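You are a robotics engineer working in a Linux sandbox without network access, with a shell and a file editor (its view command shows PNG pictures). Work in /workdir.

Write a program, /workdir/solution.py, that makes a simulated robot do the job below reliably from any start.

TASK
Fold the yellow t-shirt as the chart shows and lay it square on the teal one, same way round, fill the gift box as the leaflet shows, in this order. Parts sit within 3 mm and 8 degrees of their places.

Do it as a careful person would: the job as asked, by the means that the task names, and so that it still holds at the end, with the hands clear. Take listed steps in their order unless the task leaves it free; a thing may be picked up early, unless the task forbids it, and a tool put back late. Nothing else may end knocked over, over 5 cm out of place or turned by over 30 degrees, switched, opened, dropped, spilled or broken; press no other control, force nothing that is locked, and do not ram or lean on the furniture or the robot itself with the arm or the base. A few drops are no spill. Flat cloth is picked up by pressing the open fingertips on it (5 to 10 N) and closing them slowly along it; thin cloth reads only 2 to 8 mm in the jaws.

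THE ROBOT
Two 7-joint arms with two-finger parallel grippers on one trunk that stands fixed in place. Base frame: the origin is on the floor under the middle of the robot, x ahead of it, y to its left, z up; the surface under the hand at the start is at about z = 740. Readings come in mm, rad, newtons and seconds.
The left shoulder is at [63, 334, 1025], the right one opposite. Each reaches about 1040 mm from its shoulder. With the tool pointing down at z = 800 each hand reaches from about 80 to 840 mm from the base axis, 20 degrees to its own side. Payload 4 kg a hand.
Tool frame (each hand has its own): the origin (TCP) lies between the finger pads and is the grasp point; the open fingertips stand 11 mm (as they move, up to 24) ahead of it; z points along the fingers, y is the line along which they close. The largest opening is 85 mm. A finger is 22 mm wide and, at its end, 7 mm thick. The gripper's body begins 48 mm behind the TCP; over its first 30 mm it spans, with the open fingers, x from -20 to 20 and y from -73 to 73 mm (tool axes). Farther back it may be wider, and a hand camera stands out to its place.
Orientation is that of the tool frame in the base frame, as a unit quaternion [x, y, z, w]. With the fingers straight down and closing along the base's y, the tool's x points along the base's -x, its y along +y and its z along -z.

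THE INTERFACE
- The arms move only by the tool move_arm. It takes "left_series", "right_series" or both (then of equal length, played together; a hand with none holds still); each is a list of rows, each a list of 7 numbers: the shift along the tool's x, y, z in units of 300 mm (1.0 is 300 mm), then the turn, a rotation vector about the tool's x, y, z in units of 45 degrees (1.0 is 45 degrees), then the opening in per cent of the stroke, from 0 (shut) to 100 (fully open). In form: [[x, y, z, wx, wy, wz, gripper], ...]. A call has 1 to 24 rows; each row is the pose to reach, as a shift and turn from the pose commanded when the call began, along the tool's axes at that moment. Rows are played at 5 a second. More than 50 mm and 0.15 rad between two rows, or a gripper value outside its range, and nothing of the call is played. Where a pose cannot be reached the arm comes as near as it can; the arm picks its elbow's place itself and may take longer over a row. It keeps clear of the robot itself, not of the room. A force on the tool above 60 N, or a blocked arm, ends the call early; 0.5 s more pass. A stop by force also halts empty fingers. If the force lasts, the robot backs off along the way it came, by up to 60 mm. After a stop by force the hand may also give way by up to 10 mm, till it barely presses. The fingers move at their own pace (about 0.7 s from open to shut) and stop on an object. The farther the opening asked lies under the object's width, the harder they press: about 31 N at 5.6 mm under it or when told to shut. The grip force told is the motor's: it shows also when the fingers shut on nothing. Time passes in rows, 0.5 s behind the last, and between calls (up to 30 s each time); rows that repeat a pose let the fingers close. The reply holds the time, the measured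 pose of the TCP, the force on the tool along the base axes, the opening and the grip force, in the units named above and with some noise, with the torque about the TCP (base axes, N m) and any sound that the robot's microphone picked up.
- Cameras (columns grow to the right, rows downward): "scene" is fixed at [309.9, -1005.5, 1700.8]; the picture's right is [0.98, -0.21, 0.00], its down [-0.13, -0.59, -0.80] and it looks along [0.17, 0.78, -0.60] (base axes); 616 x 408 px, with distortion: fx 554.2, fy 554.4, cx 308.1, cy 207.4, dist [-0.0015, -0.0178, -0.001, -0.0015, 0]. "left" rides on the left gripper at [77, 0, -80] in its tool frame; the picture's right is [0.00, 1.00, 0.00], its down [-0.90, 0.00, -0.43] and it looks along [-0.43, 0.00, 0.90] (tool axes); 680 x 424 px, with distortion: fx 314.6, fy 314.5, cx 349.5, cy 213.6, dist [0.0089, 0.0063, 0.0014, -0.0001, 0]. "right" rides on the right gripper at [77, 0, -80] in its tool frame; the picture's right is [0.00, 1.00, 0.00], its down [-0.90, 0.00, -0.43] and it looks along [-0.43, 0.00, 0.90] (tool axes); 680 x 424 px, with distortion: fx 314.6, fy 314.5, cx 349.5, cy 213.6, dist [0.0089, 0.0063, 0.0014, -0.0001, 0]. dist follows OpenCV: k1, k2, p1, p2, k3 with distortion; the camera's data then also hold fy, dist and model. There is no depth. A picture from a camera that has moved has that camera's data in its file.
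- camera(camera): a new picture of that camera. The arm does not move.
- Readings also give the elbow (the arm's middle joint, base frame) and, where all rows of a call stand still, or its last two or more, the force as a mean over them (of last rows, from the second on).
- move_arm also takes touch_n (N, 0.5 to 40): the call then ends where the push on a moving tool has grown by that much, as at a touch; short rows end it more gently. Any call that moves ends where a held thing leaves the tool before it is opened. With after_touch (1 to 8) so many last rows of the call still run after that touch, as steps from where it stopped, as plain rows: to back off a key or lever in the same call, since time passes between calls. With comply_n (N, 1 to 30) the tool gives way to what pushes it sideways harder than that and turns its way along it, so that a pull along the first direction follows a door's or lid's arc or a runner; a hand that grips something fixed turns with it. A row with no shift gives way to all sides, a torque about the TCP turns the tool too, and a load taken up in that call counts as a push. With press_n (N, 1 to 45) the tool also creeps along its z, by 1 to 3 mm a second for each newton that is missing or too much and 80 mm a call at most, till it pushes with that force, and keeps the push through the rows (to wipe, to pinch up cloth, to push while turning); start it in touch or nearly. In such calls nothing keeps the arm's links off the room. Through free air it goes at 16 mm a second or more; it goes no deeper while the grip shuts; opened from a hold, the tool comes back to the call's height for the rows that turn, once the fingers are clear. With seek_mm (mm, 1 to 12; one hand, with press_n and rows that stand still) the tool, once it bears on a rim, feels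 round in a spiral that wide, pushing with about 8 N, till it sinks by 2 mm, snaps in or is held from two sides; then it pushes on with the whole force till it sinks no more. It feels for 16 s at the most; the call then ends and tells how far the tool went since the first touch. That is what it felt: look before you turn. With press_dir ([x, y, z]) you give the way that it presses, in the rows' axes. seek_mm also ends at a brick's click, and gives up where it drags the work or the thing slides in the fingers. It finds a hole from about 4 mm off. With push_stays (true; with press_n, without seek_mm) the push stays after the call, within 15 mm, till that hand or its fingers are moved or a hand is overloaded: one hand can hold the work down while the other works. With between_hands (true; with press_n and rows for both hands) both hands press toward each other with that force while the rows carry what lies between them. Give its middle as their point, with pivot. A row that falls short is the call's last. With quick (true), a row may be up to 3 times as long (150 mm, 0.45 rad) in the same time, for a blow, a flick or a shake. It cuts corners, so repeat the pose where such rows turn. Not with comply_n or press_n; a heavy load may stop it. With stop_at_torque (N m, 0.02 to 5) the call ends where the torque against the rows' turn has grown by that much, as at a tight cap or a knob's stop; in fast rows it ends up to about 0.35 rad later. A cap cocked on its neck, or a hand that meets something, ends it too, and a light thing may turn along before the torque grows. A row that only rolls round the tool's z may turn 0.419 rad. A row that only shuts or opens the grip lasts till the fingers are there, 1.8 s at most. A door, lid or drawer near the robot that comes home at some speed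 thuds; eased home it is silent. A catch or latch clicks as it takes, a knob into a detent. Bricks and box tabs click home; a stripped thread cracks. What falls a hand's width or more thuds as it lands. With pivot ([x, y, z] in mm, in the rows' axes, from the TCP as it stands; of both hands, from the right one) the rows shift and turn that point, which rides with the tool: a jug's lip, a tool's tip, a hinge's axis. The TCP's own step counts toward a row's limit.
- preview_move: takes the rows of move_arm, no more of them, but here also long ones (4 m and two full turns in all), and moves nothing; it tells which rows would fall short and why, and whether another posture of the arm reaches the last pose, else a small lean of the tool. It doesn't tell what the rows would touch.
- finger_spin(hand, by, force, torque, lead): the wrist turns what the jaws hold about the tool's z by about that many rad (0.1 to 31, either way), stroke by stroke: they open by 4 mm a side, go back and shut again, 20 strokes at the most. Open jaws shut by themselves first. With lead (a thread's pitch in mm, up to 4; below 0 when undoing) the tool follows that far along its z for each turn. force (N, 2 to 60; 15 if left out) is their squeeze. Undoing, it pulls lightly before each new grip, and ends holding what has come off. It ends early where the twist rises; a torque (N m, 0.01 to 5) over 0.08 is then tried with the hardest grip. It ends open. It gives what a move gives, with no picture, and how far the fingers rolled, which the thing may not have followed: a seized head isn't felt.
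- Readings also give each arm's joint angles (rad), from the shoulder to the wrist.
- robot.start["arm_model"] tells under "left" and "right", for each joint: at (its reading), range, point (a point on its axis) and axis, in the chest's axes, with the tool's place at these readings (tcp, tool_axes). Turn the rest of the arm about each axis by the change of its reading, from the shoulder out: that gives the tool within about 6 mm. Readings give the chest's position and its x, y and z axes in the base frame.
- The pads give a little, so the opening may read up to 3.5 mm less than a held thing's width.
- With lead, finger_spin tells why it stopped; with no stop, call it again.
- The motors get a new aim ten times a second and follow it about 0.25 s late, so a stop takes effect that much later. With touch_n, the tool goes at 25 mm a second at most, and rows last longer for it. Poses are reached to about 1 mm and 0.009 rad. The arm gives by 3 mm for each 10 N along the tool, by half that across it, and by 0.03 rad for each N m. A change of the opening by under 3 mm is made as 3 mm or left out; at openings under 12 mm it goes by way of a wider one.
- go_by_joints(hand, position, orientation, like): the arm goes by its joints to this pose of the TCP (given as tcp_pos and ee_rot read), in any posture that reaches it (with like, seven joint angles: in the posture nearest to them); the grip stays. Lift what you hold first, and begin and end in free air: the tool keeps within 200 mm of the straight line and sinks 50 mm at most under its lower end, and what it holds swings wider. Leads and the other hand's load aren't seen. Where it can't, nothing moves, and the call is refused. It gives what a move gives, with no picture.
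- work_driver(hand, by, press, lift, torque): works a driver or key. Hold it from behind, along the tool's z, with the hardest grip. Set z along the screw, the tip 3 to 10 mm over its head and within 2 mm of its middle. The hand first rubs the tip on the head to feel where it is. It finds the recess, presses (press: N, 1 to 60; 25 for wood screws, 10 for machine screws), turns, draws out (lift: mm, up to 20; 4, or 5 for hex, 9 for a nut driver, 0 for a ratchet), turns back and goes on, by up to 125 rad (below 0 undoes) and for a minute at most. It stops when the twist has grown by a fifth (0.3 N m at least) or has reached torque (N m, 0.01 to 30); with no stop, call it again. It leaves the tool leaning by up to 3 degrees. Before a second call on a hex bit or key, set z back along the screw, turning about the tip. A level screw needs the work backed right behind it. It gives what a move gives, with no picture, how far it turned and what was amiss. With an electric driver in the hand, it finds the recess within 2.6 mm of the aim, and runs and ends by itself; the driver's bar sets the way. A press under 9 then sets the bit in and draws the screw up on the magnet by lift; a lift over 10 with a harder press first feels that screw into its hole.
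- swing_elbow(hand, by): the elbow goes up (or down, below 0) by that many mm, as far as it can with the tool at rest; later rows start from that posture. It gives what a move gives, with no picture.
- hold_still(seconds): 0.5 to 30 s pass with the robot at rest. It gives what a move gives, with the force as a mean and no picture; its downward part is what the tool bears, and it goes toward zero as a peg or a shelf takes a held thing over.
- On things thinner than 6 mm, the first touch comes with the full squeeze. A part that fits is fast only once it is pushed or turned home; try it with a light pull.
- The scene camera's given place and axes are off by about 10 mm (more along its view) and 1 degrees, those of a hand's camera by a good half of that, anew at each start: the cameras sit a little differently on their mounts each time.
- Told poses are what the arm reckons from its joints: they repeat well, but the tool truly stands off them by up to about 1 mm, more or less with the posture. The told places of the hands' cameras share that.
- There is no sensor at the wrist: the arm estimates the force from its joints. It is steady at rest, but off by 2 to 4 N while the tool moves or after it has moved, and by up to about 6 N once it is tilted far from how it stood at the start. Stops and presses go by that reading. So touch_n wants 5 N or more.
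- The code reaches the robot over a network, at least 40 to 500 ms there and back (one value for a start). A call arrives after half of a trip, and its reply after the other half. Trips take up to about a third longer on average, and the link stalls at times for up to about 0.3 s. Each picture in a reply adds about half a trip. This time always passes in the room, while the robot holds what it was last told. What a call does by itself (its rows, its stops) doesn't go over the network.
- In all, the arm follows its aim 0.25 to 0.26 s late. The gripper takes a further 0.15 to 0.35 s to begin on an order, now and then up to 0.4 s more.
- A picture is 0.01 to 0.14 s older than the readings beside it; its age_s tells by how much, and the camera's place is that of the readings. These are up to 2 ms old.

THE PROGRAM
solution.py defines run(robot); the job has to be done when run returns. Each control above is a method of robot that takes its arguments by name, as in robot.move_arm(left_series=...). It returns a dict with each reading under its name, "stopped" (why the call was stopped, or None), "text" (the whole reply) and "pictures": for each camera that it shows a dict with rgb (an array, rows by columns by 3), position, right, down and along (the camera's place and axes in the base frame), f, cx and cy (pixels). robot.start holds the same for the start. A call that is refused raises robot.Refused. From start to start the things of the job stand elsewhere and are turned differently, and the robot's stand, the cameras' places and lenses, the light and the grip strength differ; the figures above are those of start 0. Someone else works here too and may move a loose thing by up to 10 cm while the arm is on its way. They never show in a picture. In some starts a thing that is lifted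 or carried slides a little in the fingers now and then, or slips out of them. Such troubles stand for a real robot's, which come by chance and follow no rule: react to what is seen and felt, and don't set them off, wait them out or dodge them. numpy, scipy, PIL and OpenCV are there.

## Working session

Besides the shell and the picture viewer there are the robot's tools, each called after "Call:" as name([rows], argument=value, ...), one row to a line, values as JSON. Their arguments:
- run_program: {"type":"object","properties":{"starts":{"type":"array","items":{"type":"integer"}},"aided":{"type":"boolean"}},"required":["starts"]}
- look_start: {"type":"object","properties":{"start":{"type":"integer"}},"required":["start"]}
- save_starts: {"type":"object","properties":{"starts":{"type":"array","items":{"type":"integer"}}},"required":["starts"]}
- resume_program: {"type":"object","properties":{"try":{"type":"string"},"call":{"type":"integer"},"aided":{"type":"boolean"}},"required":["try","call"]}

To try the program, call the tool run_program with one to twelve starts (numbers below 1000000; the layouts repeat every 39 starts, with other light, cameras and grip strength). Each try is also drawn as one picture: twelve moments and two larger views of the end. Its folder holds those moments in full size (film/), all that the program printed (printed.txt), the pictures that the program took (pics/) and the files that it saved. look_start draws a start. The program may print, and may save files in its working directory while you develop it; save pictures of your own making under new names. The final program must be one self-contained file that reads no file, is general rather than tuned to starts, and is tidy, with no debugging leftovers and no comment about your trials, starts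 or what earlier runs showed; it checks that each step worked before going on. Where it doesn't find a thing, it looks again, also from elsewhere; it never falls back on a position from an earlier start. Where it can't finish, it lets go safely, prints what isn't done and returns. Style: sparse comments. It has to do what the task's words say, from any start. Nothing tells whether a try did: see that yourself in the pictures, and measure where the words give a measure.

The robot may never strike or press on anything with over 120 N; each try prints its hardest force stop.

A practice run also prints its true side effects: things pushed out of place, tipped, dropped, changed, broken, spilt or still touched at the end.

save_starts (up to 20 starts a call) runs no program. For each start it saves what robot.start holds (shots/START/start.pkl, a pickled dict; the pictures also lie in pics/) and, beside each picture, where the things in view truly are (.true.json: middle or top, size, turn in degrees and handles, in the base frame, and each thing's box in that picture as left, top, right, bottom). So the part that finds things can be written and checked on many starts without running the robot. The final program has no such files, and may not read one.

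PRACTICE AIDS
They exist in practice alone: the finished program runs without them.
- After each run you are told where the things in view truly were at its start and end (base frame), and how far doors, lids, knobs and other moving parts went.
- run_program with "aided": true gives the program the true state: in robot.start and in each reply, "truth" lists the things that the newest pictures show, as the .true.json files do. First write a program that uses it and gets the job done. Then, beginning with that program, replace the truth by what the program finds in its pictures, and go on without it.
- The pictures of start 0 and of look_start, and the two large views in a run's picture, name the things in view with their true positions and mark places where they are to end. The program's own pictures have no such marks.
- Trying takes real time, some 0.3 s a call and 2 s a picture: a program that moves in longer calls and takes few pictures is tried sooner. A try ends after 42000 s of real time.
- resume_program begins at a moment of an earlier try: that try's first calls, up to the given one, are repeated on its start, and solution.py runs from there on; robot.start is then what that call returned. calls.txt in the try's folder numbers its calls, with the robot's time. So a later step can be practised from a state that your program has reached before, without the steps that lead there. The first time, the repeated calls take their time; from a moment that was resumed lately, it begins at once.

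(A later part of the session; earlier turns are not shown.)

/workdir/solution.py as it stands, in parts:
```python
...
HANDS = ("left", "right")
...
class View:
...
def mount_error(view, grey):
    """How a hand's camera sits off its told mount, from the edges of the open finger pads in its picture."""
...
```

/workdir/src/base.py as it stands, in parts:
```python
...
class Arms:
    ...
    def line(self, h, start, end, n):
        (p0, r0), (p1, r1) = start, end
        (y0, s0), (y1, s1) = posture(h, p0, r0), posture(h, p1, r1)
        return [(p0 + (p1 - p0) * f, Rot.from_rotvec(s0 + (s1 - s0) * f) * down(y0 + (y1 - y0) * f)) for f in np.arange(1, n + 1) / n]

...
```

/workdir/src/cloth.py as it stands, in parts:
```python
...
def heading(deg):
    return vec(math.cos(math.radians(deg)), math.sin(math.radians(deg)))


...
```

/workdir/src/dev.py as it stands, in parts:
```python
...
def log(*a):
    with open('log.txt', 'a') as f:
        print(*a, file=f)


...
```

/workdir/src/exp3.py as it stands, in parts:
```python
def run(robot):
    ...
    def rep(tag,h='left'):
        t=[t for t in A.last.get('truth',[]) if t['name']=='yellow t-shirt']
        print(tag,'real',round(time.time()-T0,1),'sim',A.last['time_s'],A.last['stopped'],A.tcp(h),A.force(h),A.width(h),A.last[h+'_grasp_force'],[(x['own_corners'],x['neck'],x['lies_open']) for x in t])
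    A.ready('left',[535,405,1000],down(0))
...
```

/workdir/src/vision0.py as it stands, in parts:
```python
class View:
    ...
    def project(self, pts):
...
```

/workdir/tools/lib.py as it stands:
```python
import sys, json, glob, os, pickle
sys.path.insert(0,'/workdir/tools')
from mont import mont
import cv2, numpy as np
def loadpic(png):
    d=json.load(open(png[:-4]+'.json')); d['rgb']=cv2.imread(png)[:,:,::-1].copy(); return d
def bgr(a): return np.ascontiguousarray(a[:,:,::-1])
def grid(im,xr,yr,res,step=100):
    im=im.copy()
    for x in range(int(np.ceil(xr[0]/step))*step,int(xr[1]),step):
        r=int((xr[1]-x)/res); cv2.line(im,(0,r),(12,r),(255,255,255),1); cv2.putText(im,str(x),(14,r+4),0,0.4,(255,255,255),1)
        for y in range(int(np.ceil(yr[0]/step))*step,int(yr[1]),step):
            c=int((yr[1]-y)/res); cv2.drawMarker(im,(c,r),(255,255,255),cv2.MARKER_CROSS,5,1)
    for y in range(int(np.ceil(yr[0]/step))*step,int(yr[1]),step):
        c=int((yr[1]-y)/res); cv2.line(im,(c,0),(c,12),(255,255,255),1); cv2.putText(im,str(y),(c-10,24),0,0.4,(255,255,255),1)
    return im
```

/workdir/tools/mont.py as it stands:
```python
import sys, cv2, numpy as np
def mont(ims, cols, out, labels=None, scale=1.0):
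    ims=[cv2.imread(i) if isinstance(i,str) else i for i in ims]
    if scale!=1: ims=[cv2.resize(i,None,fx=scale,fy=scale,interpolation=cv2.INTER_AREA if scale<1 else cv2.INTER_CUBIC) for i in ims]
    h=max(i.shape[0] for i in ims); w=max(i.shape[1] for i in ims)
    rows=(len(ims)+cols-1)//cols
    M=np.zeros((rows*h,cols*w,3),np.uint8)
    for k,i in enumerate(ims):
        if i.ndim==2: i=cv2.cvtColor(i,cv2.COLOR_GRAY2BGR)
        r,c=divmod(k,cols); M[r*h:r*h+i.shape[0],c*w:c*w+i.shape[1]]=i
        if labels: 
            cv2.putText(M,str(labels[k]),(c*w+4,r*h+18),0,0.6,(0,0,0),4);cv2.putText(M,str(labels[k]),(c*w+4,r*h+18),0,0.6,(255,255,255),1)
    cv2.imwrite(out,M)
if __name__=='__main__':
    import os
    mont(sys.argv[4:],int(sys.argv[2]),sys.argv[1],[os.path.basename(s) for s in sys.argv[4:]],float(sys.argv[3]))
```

Call:
run_program(starts=[0,3,5,9,11,16,22,26,31,35], aided=true)

```text
start 0: the program ran to its end; ended at 53 s after 29 calls; force stops 0; side effects: none; picture: runs/018_start0/film.png
truly, at the start (base frame, mm): yellow t-shirt middle [623.0, 363.0, 761.0], its own corners (two of the hem, then the upper outer ends) [[588.0, 358.0, 751.0], [614.0, 366.0, 741.0], [649.0, 314.0, 741.0], [543.0, 419.0, 741.0]], the middle of its top edge [657.0, 413.0, 743.0], 22% lying open; small glasses case middle [489.0, 62.0, 759.0], turned 80.0 degrees; strap tin middle [408.0, -231.0, 757.0], turned 86.0 degrees; lens mist bottle middle [468.0, -32.0, 783.0], turned -149.0 degrees; sun stick middle [384.0, -60.0, 771.0], turned 2.0 degrees; wipes box middle [658.0, 183.0, 770.0], turned -71.0 degrees; folded teal t-shirt middle [717.0, -75.0, 754.0], turned -90.0 degrees; gift box middle [720.0, -130.0, 754.0], turned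 -90.0 degrees
truly, at the end (base frame, mm): yellow t-shirt middle [623.0, 363.0, 761.0], its own corners (two of the hem, then the upper outer ends) [[588.0, 358.0, 751.0], [614.0, 366.0, 741.0], [649.0, 314.0, 741.0], [543.0, 419.0, 741.0]], the middle of its top edge [657.0, 413.0, 743.0], 22% lying open; small glasses case middle [489.0, 62.0, 759.0], turned 80.0 degrees; strap tin middle [408.0, -231.0, 757.0], turned 86.0 degrees; lens mist bottle middle [468.0, -32.0, 783.0], turned -149.0 degrees; sun stick middle [384.0, -60.0, 771.0], turned 2.0 degrees; wipes box middle [658.0, 183.0, 770.0], turned -71.0 degrees; folded teal t-shirt middle [717.0, -75.0, 754.0], turned -90.0 degrees; blue cloth middle [666.0, -392.0, 762.0], its own corners [[679.0, -445.0, 740.0], [778.0, -397.0, 740.0], [721.0, -446.0, 771.0], [630.0, -325.0, 740.0]], 20% lying open; gift box middle [720.0, -130.0, 754.0], turned -90.0 degrees; gift box leaflet middle [951.0, -120.0, 873.0], turned -90.0 degrees

start 3: the program ran to its end; ended at 54 s after 27 calls; force stops 0; side effects: none; picture: runs/018_start3/film.png
truly, at the start (base frame, mm): yellow t-shirt middle [701.0, 305.0, 761.0], its own corners (two of the hem, then the upper outer ends) [[668.0, 290.0, 750.0], [691.0, 305.0, 741.0], [738.0, 264.0, 741.0], [609.0, 338.0, 741.0]], the middle of its top edge [720.0, 362.0, 743.0], 22% lying open; small glasses case middle [446.0, -35.0, 759.0], turned -37.0 degrees; strap tin middle [527.0, -340.0, 757.0], turned 36.0 degrees; lens mist bottle middle [551.0, -203.0, 783.0], turned -74.0 degrees; sun stick middle [494.0, -407.0, 771.0], turned -70.0 degrees; wipes box middle [689.0, 61.0, 770.0], turned -51.0 degrees; blue cloth middle [666.0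, -492.0, 762.0], its own corners [[679.0, -545.0, 740.0], [778.0, -497.0, 740.0], [721.0, -546.0, 771.0], [630.0, -425.0, 740.0]], 20% lying open; gift box middle [720.0, -230.0, 754.0], turned -90.0 degrees
truly, at the end (base frame, mm): yellow t-shirt middle [701.0, 305.0, 761.0], its own corners (two of the hem, then the upper outer ends) [[668.0, 290.0, 750.0], [691.0, 305.0, 741.0], [738.0, 264.0, 741.0], [609.0, 338.0, 741.0]], the middle of its top edge [720.0, 362.0, 743.0], 22% lying open; small glasses case middle [446.0, -35.0, 759.0], turned -37.0 degrees; strap tin middle [527.0, -340.0, 757.0], turned 36.0 degrees; lens mist bottle middle [551.0, -203.0, 783.0], turned -74.0 degrees; sun stick middle [494.0, -407.0, 771.0], turned -70.0 degrees; wipes box middle [689.0, 61.0, 770.0], turned -51.0 degrees; folded teal t-shirt middle [717.0, -175.0, 754.0], turned -90.0 degrees; gift box middle [720.0, -230.0, 754.0], turned -90.0 degrees; blue cloth middle [666.0, -492.0, 762.0], its own corners [[679.0, -545.0, 740.0], [778.0, -497.0, 740.0], [721.0, -546.0, 771.0], [630.0, -425.0, 740.0]], 20% lying open; gift box leaflet middle [951.0, -220.0, 873.0], turned -90.0 degrees

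start 5: the program ran to its end; ended at 52 s after 27 calls; force stops 0; side effects: none; picture: runs/018_start5/film.png
truly, at the start (base frame, mm): yellow t-shirt middle [790.0, 206.0, 761.0], its own corners (two of the hem, then the upper outer ends) [[755.0, 217.0, 750.0], [783.0, 213.0, 741.0], [791.0, 150.0, 741.0], [743.0, 292.0, 741.0]], the middle of its top edge [842.0, 235.0, 743.0], 22% lying open; small glasses case middle [537.0, -241.0, 759.0], turned 75.0 degrees; strap tin middle [562.0, -63.0, 757.0], turned -29.0 degrees; lens mist bottle middle [569.0, -376.0, 783.0], turned -76.0 degrees; sun stick middle [598.0, -150.0, 771.0], turned 143.0 degrees; wipes box middle [636.0, 7.0, 770.0], turned -13.0 degrees; gift box middle [770.0, -280.0, 754.0], turned -90.0 degrees; folded teal t-shirt middle [767.0, -225.0, 754.0], turned -90.0 degrees
truly, at the end (base frame, mm): yellow t-shirt middle [790.0, 206.0, 761.0], its own corners (two of the hem, then the upper outer ends) [[755.0, 217.0, 750.0], [783.0, 213.0, 741.0], [791.0, 150.0, 741.0], [743.0, 292.0, 741.0]], the middle of its top edge [842.0, 235.0, 743.0], 22% lying open; small glasses case middle [537.0, -241.0, 759.0], turned 75.0 degrees; strap tin middle [562.0, -63.0, 757.0], turned -29.0 degrees; lens mist bottle middle [569.0, -376.0, 783.0], turned -76.0 degrees; sun stick middle [598.0, -150.0, 771.0], turned 143.0 degrees; wipes box middle [636.0, 7.0, 770.0], turned -13.0 degrees; folded teal t-shirt middle [767.0, -225.0, 754.0], turned -90.0 degrees; gift box middle [770.0, -280.0, 754.0], turned -90.0 degrees

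start 9: the program ran to its end; ended at 54 s after 27 calls; force stops 0; side effects: none; picture: runs/018_start9/film.png
truly, at the start (base frame, mm): yellow t-shirt middle [613.0, 354.0, 761.0], its own corners (two of the hem, then the upper outer ends) [[578.0, 365.0, 750.0], [606.0, 361.0, 741.0], [613.0, 298.0, 741.0], [566.0, 440.0, 741.0]], the middle of its top edge [665.0, 383.0, 743.0], 23% lying open; small glasses case middle [530.0, -59.0, 759.0], turned 7.0 degrees; strap tin middle [443.0, -146.0, 757.0], turned 14.0 degrees; lens mist bottle middle [339.0, -89.0, 783.0], turned -43.0 degrees; sun stick middle [676.0, 151.0, 771.0], turned -54.0 degrees; wipes box middle [500.0, 85.0, 770.0], turned 8.0 degrees; blue cloth middle [666.0, -342.0, 762.0], its own corners [[679.0, -395.0, 740.0], [778.0, -347.0, 740.0], [721.0, -396.0, 771.0], [630.0, -275.0, 740.0]], 20% lying open; gift box middle [720.0, -80.0, 754.0], turned -90.0 degrees; folded teal t-shirt middle [717.0, -25.0, 754.0], turned -90.0 degrees
truly, at the end (base frame, mm): yellow t-shirt middle [613.0, 354.0, 761.0], its own corners (two of the hem, then the upper outer ends) [[578.0, 365.0, 750.0], [606.0, 361.0, 741.0], [613.0, 298.0, 741.0], [566.0, 440.0, 741.0]], the middle of its top edge [665.0, 383.0, 743.0], 23% lying open; small glasses case middle [530.0, -59.0, 759.0], turned 7.0 degrees; strap tin middle [443.0, -146.0, 757.0], turned 14.0 degrees; lens mist bottle middle [339.0, -89.0, 783.0], turned -43.0 degrees; sun stick middle [676.0, 151.0, 771.0], turned -54.0 degrees; wipes box middle [500.0, 85.0, 770.0], turned 8.0 degrees; folded teal t-shirt middle [717.0, -25.0, 754.0], turned -90.0 degrees; gift box middle [720.0, -80.0, 754.0], turned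 -90.0 degrees; blue cloth middle [666.0, -342.0, 762.0], its own corners [[679.0, -395.0, 740.0], [778.0, -347.0, 740.0], [721.0, -396.0, 771.0], [630.0, -275.0, 740.0]], 20% lying open

start 11: the program ran to its end; ended at 50 s after 28 calls; force stops 0; side effects: none; picture: runs/018_start11/film.png
truly, at the start (base frame, mm): yellow t-shirt middle [642.0, 255.0, 761.0], its own corners (two of the hem, then the upper outer ends) [[607.0, 266.0, 751.0], [635.0, 262.0, 741.0], [642.0, 199.0, 741.0], [595.0, 341.0, 741.0]], the middle of its top edge [694.0, 284.0, 743.0], 23% lying open; small glasses case middle [336.0, 40.0, 759.0], turned -170.0 degrees; strap tin middle [564.0, 59.0, 757.0], turned -154.0 degrees; lens mist bottle middle [376.0, -225.0, 783.0], turned -38.0 degrees; sun stick middle [489.0, -375.0, 771.0], turned -119.0 degrees; wipes box middle [494.0, -5.0, 770.0], turned 90.0 degrees; blue cloth middle [616.0, -442.0, 762.0], its own corners [[629.0, -495.0, 740.0], [728.0, -447.0, 740.0], [671.0, -496.0, 771.0], [580.0, -375.0, 740.0]], 20% lying open; gift box middle [670.0, -180.0, 754.0], turned -90.0 degrees; folded teal t-shirt middle [667.0, -125.0, 754.0], turned -90.0 degrees
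truly, at the end (base frame, mm): yellow t-shirt middle [642.0, 255.0, 761.0], its own corners (two of the hem, then the upper outer ends) [[607.0, 266.0, 751.0], [635.0, 262.0, 741.0], [642.0, 199.0, 741.0], [595.0, 341.0, 741.0]], the middle of its top edge [694.0, 284.0, 743.0], 23% lying open; small glasses case middle [336.0, 40.0, 759.0], turned -170.0 degrees; strap tin middle [564.0, 59.0, 757.0], turned -154.0 degrees; lens mist bottle middle [376.0, -225.0, 783.0], turned -38.0 degrees; sun stick middle [489.0, -375.0, 771.0], turned -119.0 degrees; wipes box middle [494.0, -5.0, 770.0], turned 90.0 degrees; folded teal t-shirt middle [667.0, -125.0, 754.0], turned -90.0 degrees; gift box middle [670.0, -180.0, 754.0], turned -90.0 degrees; gift box leaflet middle [901.0, -170.0, 873.0], turned -90.0 degrees

start 16: the program ran to its end; ended at 56 s after 28 calls; force stops 0; side effects: none; picture: runs/018_start16/film.png
truly, at the start (base frame, mm): yellow t-shirt middle [570.0, 333.0, 761.0], its own corners (two of the hem, then the upper outer ends) [[534.0, 329.0, 751.0], [561.0, 336.0, 741.0], [593.0, 282.0, 741.0], [492.0, 393.0, 741.0]], the middle of its top edge [606.0, 381.0, 743.0], 22% lying open; small glasses case middle [481.0, 63.0, 759.0], turned -2.0 degrees; strap tin middle [380.0, -28.0, 757.0], turned -139.0 degrees; lens mist bottle middle [497.0, -281.0, 783.0], turned 100.0 degrees; sun stick middle [430.0, -297.0, 771.0], turned -106.0 degrees; wipes box middle [439.0, -121.0, 770.0], turned -151.0 degrees; folded teal t-shirt middle [667.0, -25.0, 754.0], turned -90.0 degrees; blue cloth middle [616.0, -342.0, 762.0], its own corners [[629.0, -395.0, 740.0], [728.0, -347.0, 740.0], [671.0, -396.0, 771.0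], [580.0, -275.0, 740.0]], 20% lying open; gift box middle [670.0, -80.0, 754.0], turned -90.0 degrees
truly, at the end (base frame, mm): yellow t-shirt middle [570.0, 333.0, 761.0], its own corners (two of the hem, then the upper outer ends) [[534.0, 329.0, 751.0], [561.0, 336.0, 741.0], [593.0, 282.0, 741.0], [492.0, 393.0, 741.0]], the middle of its top edge [606.0, 381.0, 743.0], 22% lying open; small glasses case middle [481.0, 63.0, 759.0], turned -2.0 degrees; strap tin middle [380.0, -28.0, 757.0], turned -139.0 degrees; lens mist bottle middle [497.0, -281.0, 783.0], turned 100.0 degrees; sun stick middle [430.0, -297.0, 771.0], turned -106.0 degrees; wipes box middle [439.0, -121.0, 770.0], turned -151.0 degrees; gift box middle [670.0, -80.0, 754.0], turned -90.0 degrees; folded teal t-shirt middle [667.0, -25.0, 754.0], turned -90.0 degrees; blue cloth middle [616.0, -342.0, 762.0], its own corners [[629.0, -395.0, 740.0], [728.0, -347.0, 740.0], [671.0, -396.0, 771.0], [580.0, -275.0, 740.0]], 20% lying open

start 22: the program ran to its end; ended at 64 s after 29 calls; force stops 0; side effects: none; picture: runs/018_start22/film.png
truly, at the start (base frame, mm): yellow t-shirt middle [707.0, 314.0, 761.0], its own corners (two of the hem, then the upper outer ends) [[672.0, 309.0, 751.0], [698.0, 317.0, 741.0], [733.0, 265.0, 741.0], [627.0, 370.0, 741.0]], the middle of its top edge [741.0, 364.0, 743.0], 23% lying open; small glasses case middle [448.0, 25.0, 759.0], turned 70.0 degrees; strap tin middle [426.0, -122.0, 757.0], turned -6.0 degrees; lens mist bottle middle [525.0, -220.0, 783.0], turned 161.0 degrees; sun stick middle [372.0, -343.0, 771.0], turned 103.0 degrees; wipes box middle [592.0, 113.0, 770.0], turned -37.0 degrees
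truly, at the end (base frame, mm): yellow t-shirt middle [707.0, 314.0, 761.0], its own corners (two of the hem, then the upper outer ends) [[672.0, 309.0, 751.0], [698.0, 317.0, 741.0], [733.0, 265.0, 741.0], [627.0, 370.0, 741.0]], the middle of its top edge [741.0, 364.0, 743.0], 23% lying open; small glasses case middle [448.0, 25.0, 759.0], turned 70.0 degrees; strap tin middle [426.0, -122.0, 757.0], turned -6.0 degrees; lens mist bottle middle [525.0, -220.0, 783.0], turned 161.0 degrees; sun stick middle [372.0, -343.0, 771.0], turned 103.0 degrees; wipes box middle [592.0, 113.0, 770.0], turned -37.0 degrees; folded teal t-shirt middle [717.0, -75.0, 754.0], turned -90.0 degrees; gift box middle [720.0, -130.0, 754.0], turned -90.0 degrees; blue cloth middle [666.0, -392.0, 762.0], its own corners [[679.0, -445.0, 740.0], [778.0, -397.0, 740.0], [721.0, -446.0, 771.0], [630.0, -325.0, 740.0]], 20% lying open; gift box leaflet middle [951.0, -120.0, 873.0], turned -90.0 degrees

start 26: the program ran to its end; ended at 59 s after 29 calls; force stops 0; side effects: none; picture: runs/018_start26/film.png
truly, at the start (base frame, mm): yellow t-shirt middle [593.0, 250.0, 761.0], its own corners (two of the hem, then the upper outer ends) [[558.0, 247.0, 750.0], [584.0, 254.0, 741.0], [615.0, 199.0, 741.0], [518.0, 312.0, 741.0]], the middle of its top edge [631.0, 297.0, 743.0], 23% lying open; small glasses case middle [474.0, 4.0, 759.0], turned 9.0 degrees; strap tin middle [441.0, -217.0, 757.0], turned 93.0 degrees; lens mist bottle middle [359.0, -90.0, 783.0], turned 38.0 degrees; sun stick middle [458.0, -292.0, 771.0], turned -107.0 degrees; wipes box middle [365.0, 37.0, 770.0], turned 138.0 degrees; folded teal t-shirt middle [667.0,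 -125.0, 754.0], turned -90.0 degrees; gift box middle [670.0, -180.0, 754.0], turned -90.0 degrees; blue cloth middle [616.0, -442.0, 762.0], its own corners [[629.0, -495.0, 740.0], [728.0, -447.0, 740.0], [671.0, -496.0, 771.0], [580.0, -375.0, 740.0]], 20% lying open
truly, at the end (base frame, mm): yellow t-shirt middle [593.0, 250.0, 761.0], its own corners (two of the hem, then the upper outer ends) [[558.0, 247.0, 750.0], [584.0, 254.0, 741.0], [615.0, 199.0, 741.0], [518.0, 312.0, 741.0]], the middle of its top edge [631.0, 297.0, 743.0], 23% lying open; small glasses case middle [474.0, 4.0, 759.0], turned 9.0 degrees; strap tin middle [441.0, -217.0, 757.0], turned 93.0 degrees; lens mist bottle middle [359.0, -90.0, 783.0], turned 38.0 degrees; sun stick middle [458.0, -292.0, 771.0], turned -107.0 degrees; wipes box middle [365.0, 37.0, 770.0], turned 138.0 degrees; blue cloth middle [616.0, -442.0, 762.0], its own corners [[629.0, -495.0, 740.0], [728.0, -447.0, 740.0], [671.0, -496.0, 771.0], [580.0, -375.0, 740.0]], 20% lying open; folded teal t-shirt middle [667.0, -125.0, 754.0], turned -90.0 degrees; gift box middle [670.0, -180.0, 754.0], turned -90.0 degrees

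start 31: the program ran to its end; ended at 65 s after 29 calls; force stops 0; side effects: none; picture: runs/018_start31/film.png
truly, at the start (base frame, mm): yellow t-shirt middle [640.0, 325.0, 761.0], its own corners (two of the hem, then the upper outer ends) [[605.0, 331.0, 750.0], [632.0, 331.0, 741.0], [649.0, 270.0, 741.0], [582.0, 404.0, 741.0]], the middle of its top edge [688.0, 362.0, 743.0], 23% lying open; small glasses case middle [374.0, 0.0, 759.0], turned -169.0 degrees; strap tin middle [469.0, -21.0, 757.0], turned 175.0 degrees; lens mist bottle middle [493.0, -280.0, 783.0], turned 17.0 degrees; sun stick middle [531.0, -152.0, 771.0], turned -82.0 degrees; wipes box middle [511.0, 50.0, 770.0], turned 100.0 degrees; gift box middle [720.0, -130.0, 754.0], turned -90.0 degrees; blue cloth middle [666.0, -392.0, 762.0], its own corners [[679.0, -445.0, 740.0], [778.0, -397.0, 740.0], [721.0, -446.0, 771.0], [630.0, -325.0, 740.0]], 20% lying open; folded teal t-shirt middle [717.0, -75.0, 754.0], turned -90.0 degrees
truly, at the end (base frame, mm): yellow t-shirt middle [640.0, 325.0, 761.0], its own corners (two of the hem, then the upper outer ends) [[605.0, 331.0, 750.0], [632.0, 331.0, 741.0], [649.0, 270.0, 741.0], [582.0, 404.0, 741.0]], the middle of its top edge [688.0, 362.0, 743.0], 23% lying open; small glasses case middle [374.0, 0.0, 759.0], turned -169.0 degrees; strap tin middle [469.0, -21.0, 757.0], turned 175.0 degrees; lens mist bottle middle [493.0, -280.0, 783.0], turned 17.0 degrees; sun stick middle [531.0, -152.0, 771.0], turned -82.0 degrees; wipes box middle [511.0, 50.0, 770.0], turned 100.0 degrees; folded teal t-shirt middle [717.0, -75.0, 754.0], turned -90.0 degrees; gift box middle [720.0, -130.0,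 754.0], turned -90.0 degrees; blue cloth middle [666.0, -392.0, 762.0], its own corners [[679.0, -445.0, 740.0], [778.0, -397.0, 740.0], [721.0, -446.0, 771.0], [630.0, -325.0, 740.0]], 20% lying open

start 35: the program ran to its end; ended at 58 s after 28 calls; force stops 0; side effects: none; picture: runs/018_start35/film.png
truly, at the start (base frame, mm): yellow t-shirt middle [692.0, 185.0, 761.0], its own corners (two of the hem, then the upper outer ends) [[657.0, 185.0, 750.0], [684.0, 190.0, 741.0], [710.0, 132.0, 741.0], [622.0, 254.0, 741.0]], the middle of its top edge [734.0, 229.0, 743.0], 22% lying open; small glasses case middle [432.0, -98.0, 759.0], turned 173.0 degrees; strap tin middle [462.0, -217.0, 757.0], turned 2.0 degrees; lens mist bottle middle [554.0, 11.0, 783.0], turned 62.0 degrees; sun stick middle [402.0, -246.0, 771.0], turned 160.0 degrees; wipes box middle [460.0, -315.0, 770.0], turned -124.0 degrees; gift box middle [670.0, -280.0, 754.0], turned -90.0 degrees; blue cloth middle [616.0, -542.0, 762.0], its own corners [[629.0, -595.0, 740.0], [728.0, -547.0, 740.0], [671.0, -596.0, 771.0], [580.0, -475.0, 740.0]], 20% lying open; folded teal t-shirt middle [667.0, -225.0, 754.0], turned -90.0 degrees
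truly, at the end (base frame, mm): yellow t-shirt middle [692.0, 185.0, 761.0], its own corners (two of the hem, then the upper outer ends) [[657.0, 185.0, 750.0], [684.0, 190.0, 741.0], [710.0, 132.0, 741.0], [622.0, 254.0, 741.0]], the middle of its top edge [734.0, 229.0, 743.0], 22% lying open; small glasses case middle [432.0, -98.0, 759.0], turned 173.0 degrees; strap tin middle [462.0, -217.0, 757.0], turned 2.0 degrees; lens mist bottle middle [554.0, 11.0, 783.0], turned 62.0 degrees; sun stick middle [402.0, -246.0, 771.0], turned 160.0 degrees; wipes box middle [460.0, -315.0, 770.0], turned -124.0 degrees; gift box middle [670.0, -280.0, 754.0], turned -90.0 degrees; folded teal t-shirt middle [667.0, -225.0, 754.0], turned -90.0 degrees; blue cloth middle [616.0, -542.0, 762.0], its own corners [[629.0, -595.0, 740.0], [728.0, -547.0, 740.0], [671.0, -596.0, 771.0], [580.0, -475.0, 740.0]], 20% lying open; gift box leaflet middle [901.0, -270.0, 873.0], turned -90.0 degrees
```

```bash
cd /workdir; cat > tools/d18.py <<'E'
import sys; sys.path.insert(0,'/workdir/tools'); sys.path.insert(0,'/workdir')
from lib import *
import solution as S
from solution import *
S.log=print
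N=[0,3,5,9,11,16,22,26,31,35]
_c={}
def data(n):
    if n not in _c:
        out,seen=pickle.load(open(f'/workdir/runs/018_start{n}/data.pkl','rb'))
        for o in out: o[2]['rgb']=cv2.imdecode(o[2]['rgb'],1)
        f=f'/workdir/data/fix{n}.pkl'
        if not os.path.exists(f):
            st=pickle.load(open(f'/workdir/shots/{n}/start.pkl','rb'))
            fix={}
            for h in HANDS:
                ps=[o[2] for o in out if o[1]==h][:3]+[st['pictures'][h]]
                fix[h]=mount_error(View(ps[0]),np.mean([cv2.cvtColor(p['rgb'],cv2.COLOR_RGB2GRAY) for p in ps],0).astype(np.float32))
            pickle.dump(fix,open(f,'wb'))
        fix=pickle.load(open(f,'rb'))
        _c[n]=([(o[0],o[1],View(o[2],fix[o[1]]),o[3]) for o in out],seen)
    return _c[n]
def get(n,tag): return [(v,t) for g,h,v,t in data(n)[0] if g==tag]
E
rm -f view/a.png; python3 - <<'E'
import sys; sys.path.insert(0,'/workdir/tools')
from d18 import *
ims=[]
for n in (0,5,16):
    ims+=[bgr(v.rgb) for v,t in get(n,'survey')]
mont(ims,2,'view/a.png')
for n in N: data(n)
E
```

```text
(no output)
```

View /workdir/view/a.png

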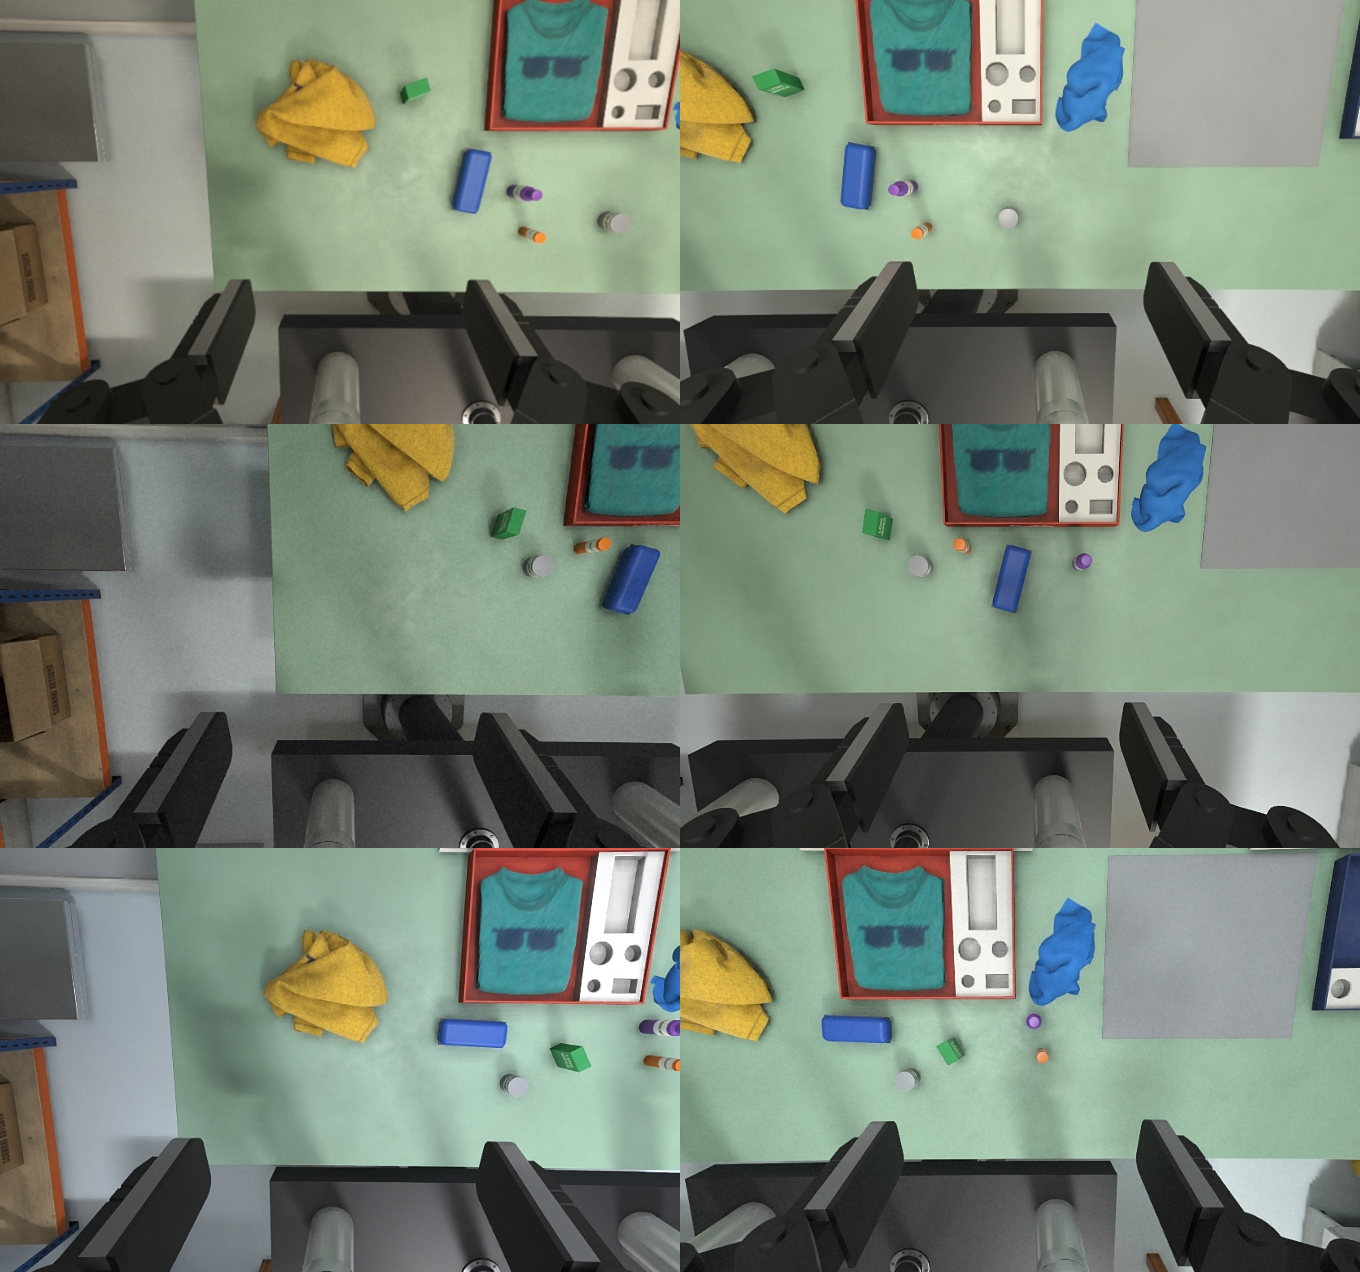

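```bash
cd /workdir; rm -f view/a.png view/b.png; python3 - <<'E'
import sys; sys.path.insert(0,'/workdir/tools')
from d18 import *
ims=[]
for n in (0,3,5,9,16,35):
    v,t=get(n,'heap')[0]; im=bgr(v.rgb); s=t['yellow t-shirt']
    for k,c in enumerate(s['own_corners']+[s['neck']]):
        u=v.project(c).astype(int); cv2.circle(im,tuple(u),4,(255,0,255),1); cv2.putText(im,str(k),tuple(u+4),0,0.5,(255,0,255),1)
    ims.append(cv2.resize(im[20:300,170:510],None,fx=1.5,fy=1.5,interpolation=cv2.INTER_CUBIC))
mont(ims,3,'view/a.png')
ims=[]
for n in (5,16):
    ims+=[bgr(v.rgb) for g,h,v,t in data(n)[0] if g not in('survey','heap')]
mont(ims[:9]+ims[13:16],3,'view/b.png',scale=0.8)
E
```

```text
(no output)
```

View /workdir/view/a.png

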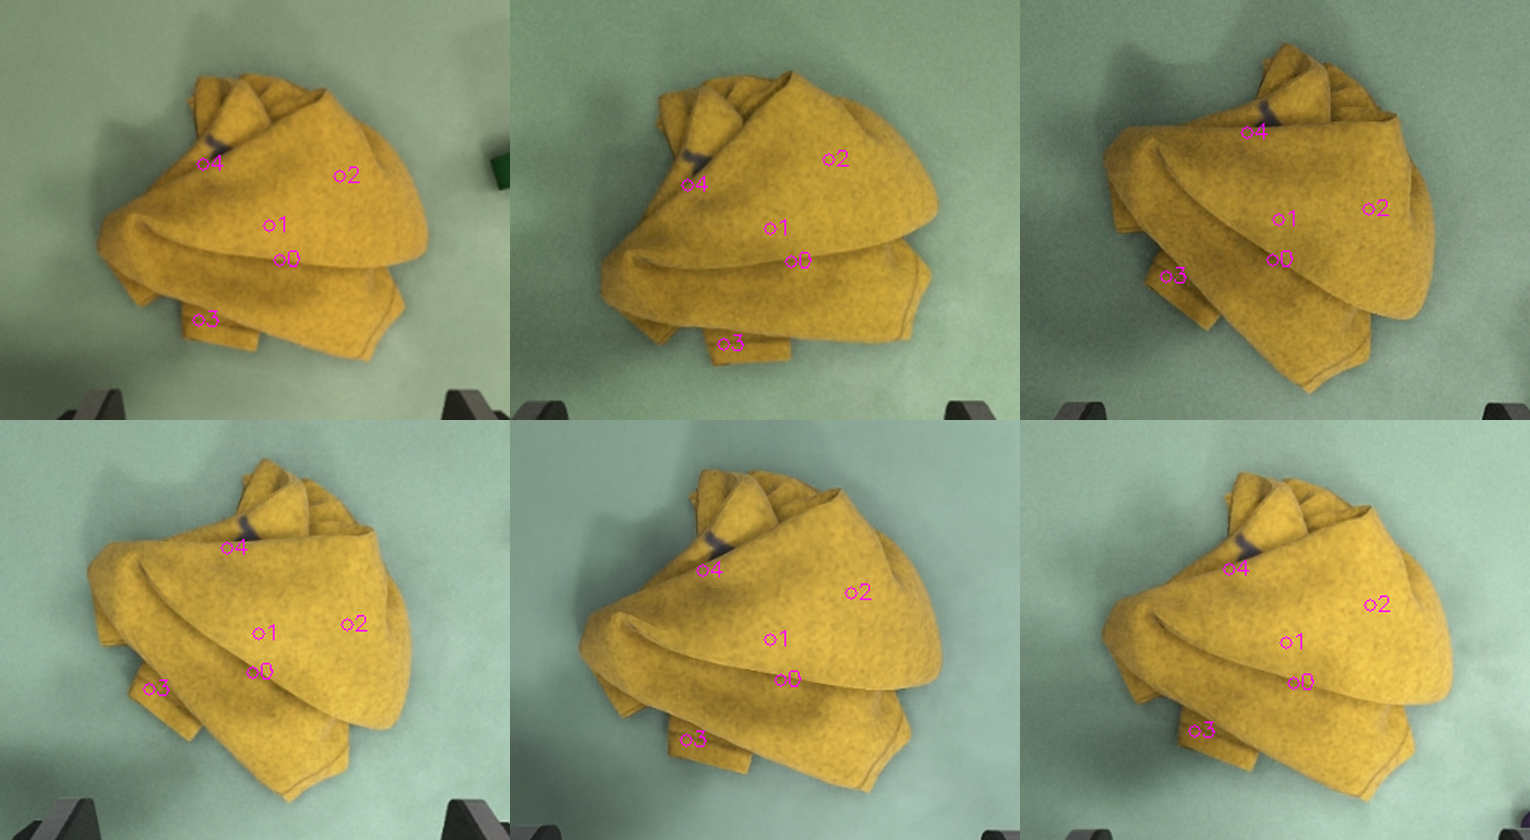

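View /workdir/view/b.png

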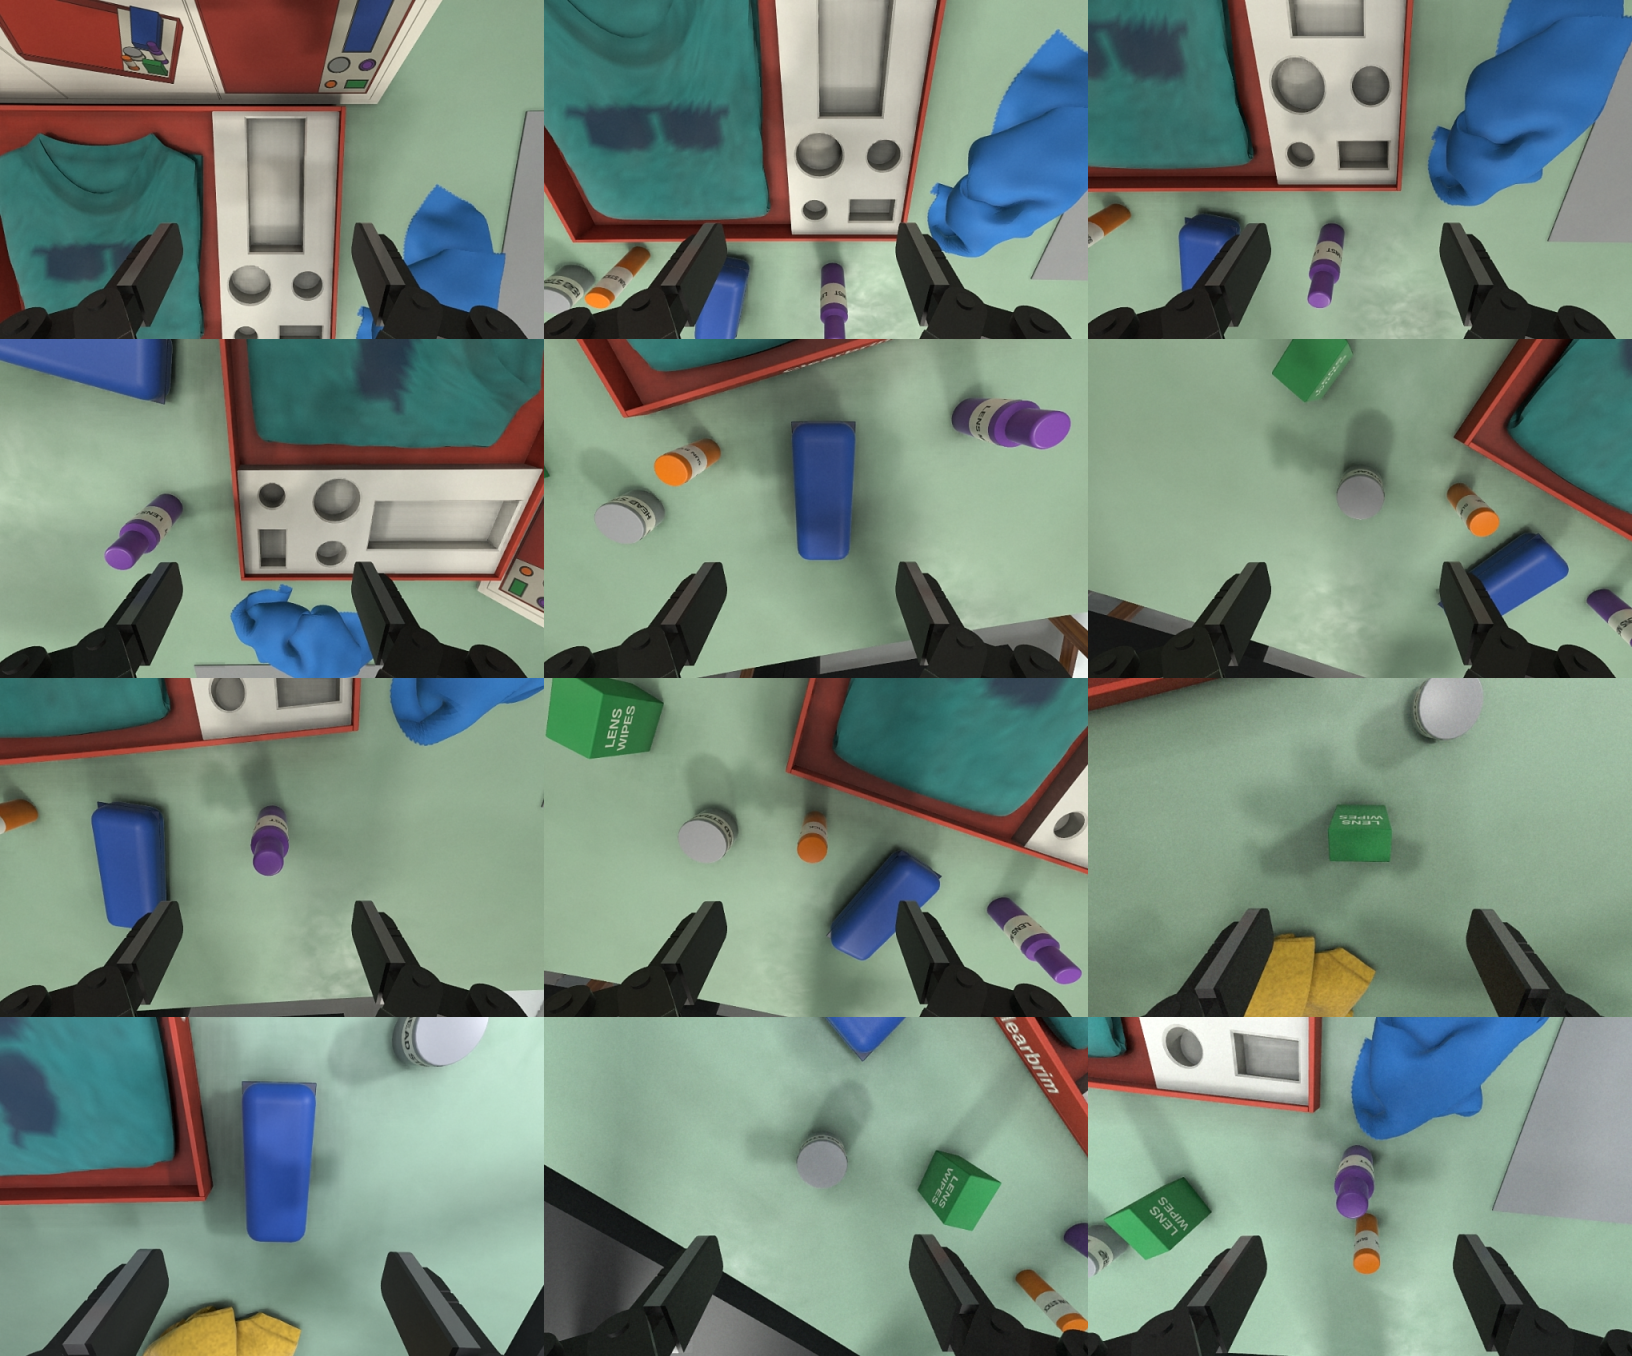

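```bash
cd /workdir; rm -f view/a.png; cat > tools/t4.py <<'E'
import sys; sys.path.insert(0,'/workdir/tools')
from d18 import *
def chroma(rgb):
    l=np.log(cv2.GaussianBlur(rgb.astype(np.float32),(0,0),0.8)+4); return np.dstack([l[...,0]-l[...,1],l[...,2]-l[...,1]])
def tabcol(v):
    c=chroma(v.rgb)[20:240,140:540].reshape(-1,2); m=np.median(c,0)
    for r in (0.15,0.08,0.05): m=np.median(c[np.linalg.norm(c-m,axis=1)<r],0)
    return m
names={'small glasses case':(15,255,255),'strap tin':(255,255,255),'lens mist bottle':(255,0,255),'sun stick':(0,128,255),'wipes box':(0,255,0),'yellow t-shirt':(0,255,255),'blue cloth':(255,200,0),'folded teal t-shirt':(180,180,0)}
names['small glasses case']=(255,60,60)
M=np.zeros((900,900,3),np.uint8); P=lambda c:(np.clip(450+c[...,0]*250,0,899).astype(int),np.clip(450-c[...,1]*250,0,899).astype(int))
for n in N:
    d,seen=data(n); tc={h:tabcol(v) for g,h,v,t in d if g=='survey'}; print(n,{h:tc[h].round(2) for h in tc})
    for g,h,v,t in d:
        c=chroma(v.rgb)-tc[h]-0.13
        for name,col in names.items():
            if name not in t: continue
            o=t[name]; ctr=np.array(o['centre'],float); s=np.array(o.get('size',[40,40,20]),float)
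            pts=ctr+np.random.uniform(-.3,.3,(60,3))*[min(s[:2]),min(s[:2]),s[2]*1.4]
            u=v.project(pts).round().astype(int); ok=(u[:,0]>0)&(u[:,0]<679)&(u[:,1]>0)&(u[:,1]<240); u=u[ok]
            x,y=P(c[u[:,1],u[:,0]]); M[y,x]=col
        if 'gift box' in t:
            b=np.array(t['gift box']['centre'],float); pts=np.array([[b[0]-130,b[1]+y,762] for y in range(-150,150,10)])
            u=v.project(pts).round().astype(int); ok=(u[:,0]>0)&(u[:,0]<679)&(u[:,1]>0)&(u[:,1]<240); u=u[ok]
            x,y=P(c[u[:,1],u[:,0]]); M[y,x]=(0,0,255)
for a in range(0,360,30):
    e=np.array(P(1.6*heading(a))); cv2.line(M,(450,450),tuple(map(int,e)),(50,50,50)); cv2.putText(M,str(a),tuple(map(int,e)),0,0.5,(200,200,200))
for r in (.25,.5,1): cv2.circle(M,(450,450),int(r*250),(50,50,50))
cv2.imwrite('view/a.png',cv2.dilate(M,np.ones((2,2))))
E
python3 tools/t4.py
```

```text
0 {'left': array([-0.12, -0.2 ], dtype=float32), 'right': array([-0.14, -0.18], dtype=float32)}
3 {'left': array([-0.16, -0.2 ], dtype=float32), 'right': array([-0.2 , -0.16], dtype=float32)}
5 {'left': array([-0.16, -0.15], dtype=float32), 'right': array([-0.16, -0.17], dtype=float32)}
9 {'left': array([-0.17, -0.11], dtype=float32), 'right': array([-0.19, -0.11], dtype=float32)}
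11 {'left': array([-0.1 , -0.22], dtype=float32), 'right': array([-0.15, -0.17], dtype=float32)}
16 {'left': array([-0.17, -0.1 ], dtype=float32), 'right': array([-0.18, -0.12], dtype=float32)}
22 {'left': array([-0.1 , -0.19], dtype=float32), 'right': array([-0.14, -0.15], dtype=float32)}
26 {'left': array([-0.13, -0.22], dtype=float32), 'right': array([-0.13, -0.19], dtype=float32)}
31 {'left': array([-0.21, -0.1 ], dtype=float32), 'right': array([-0.15, -0.14], dtype=float32)}
35 {'left': array([-0.16, -0.11], dtype=float32), 'right': array([-0.12, -0.15], dtype=float32)}
```

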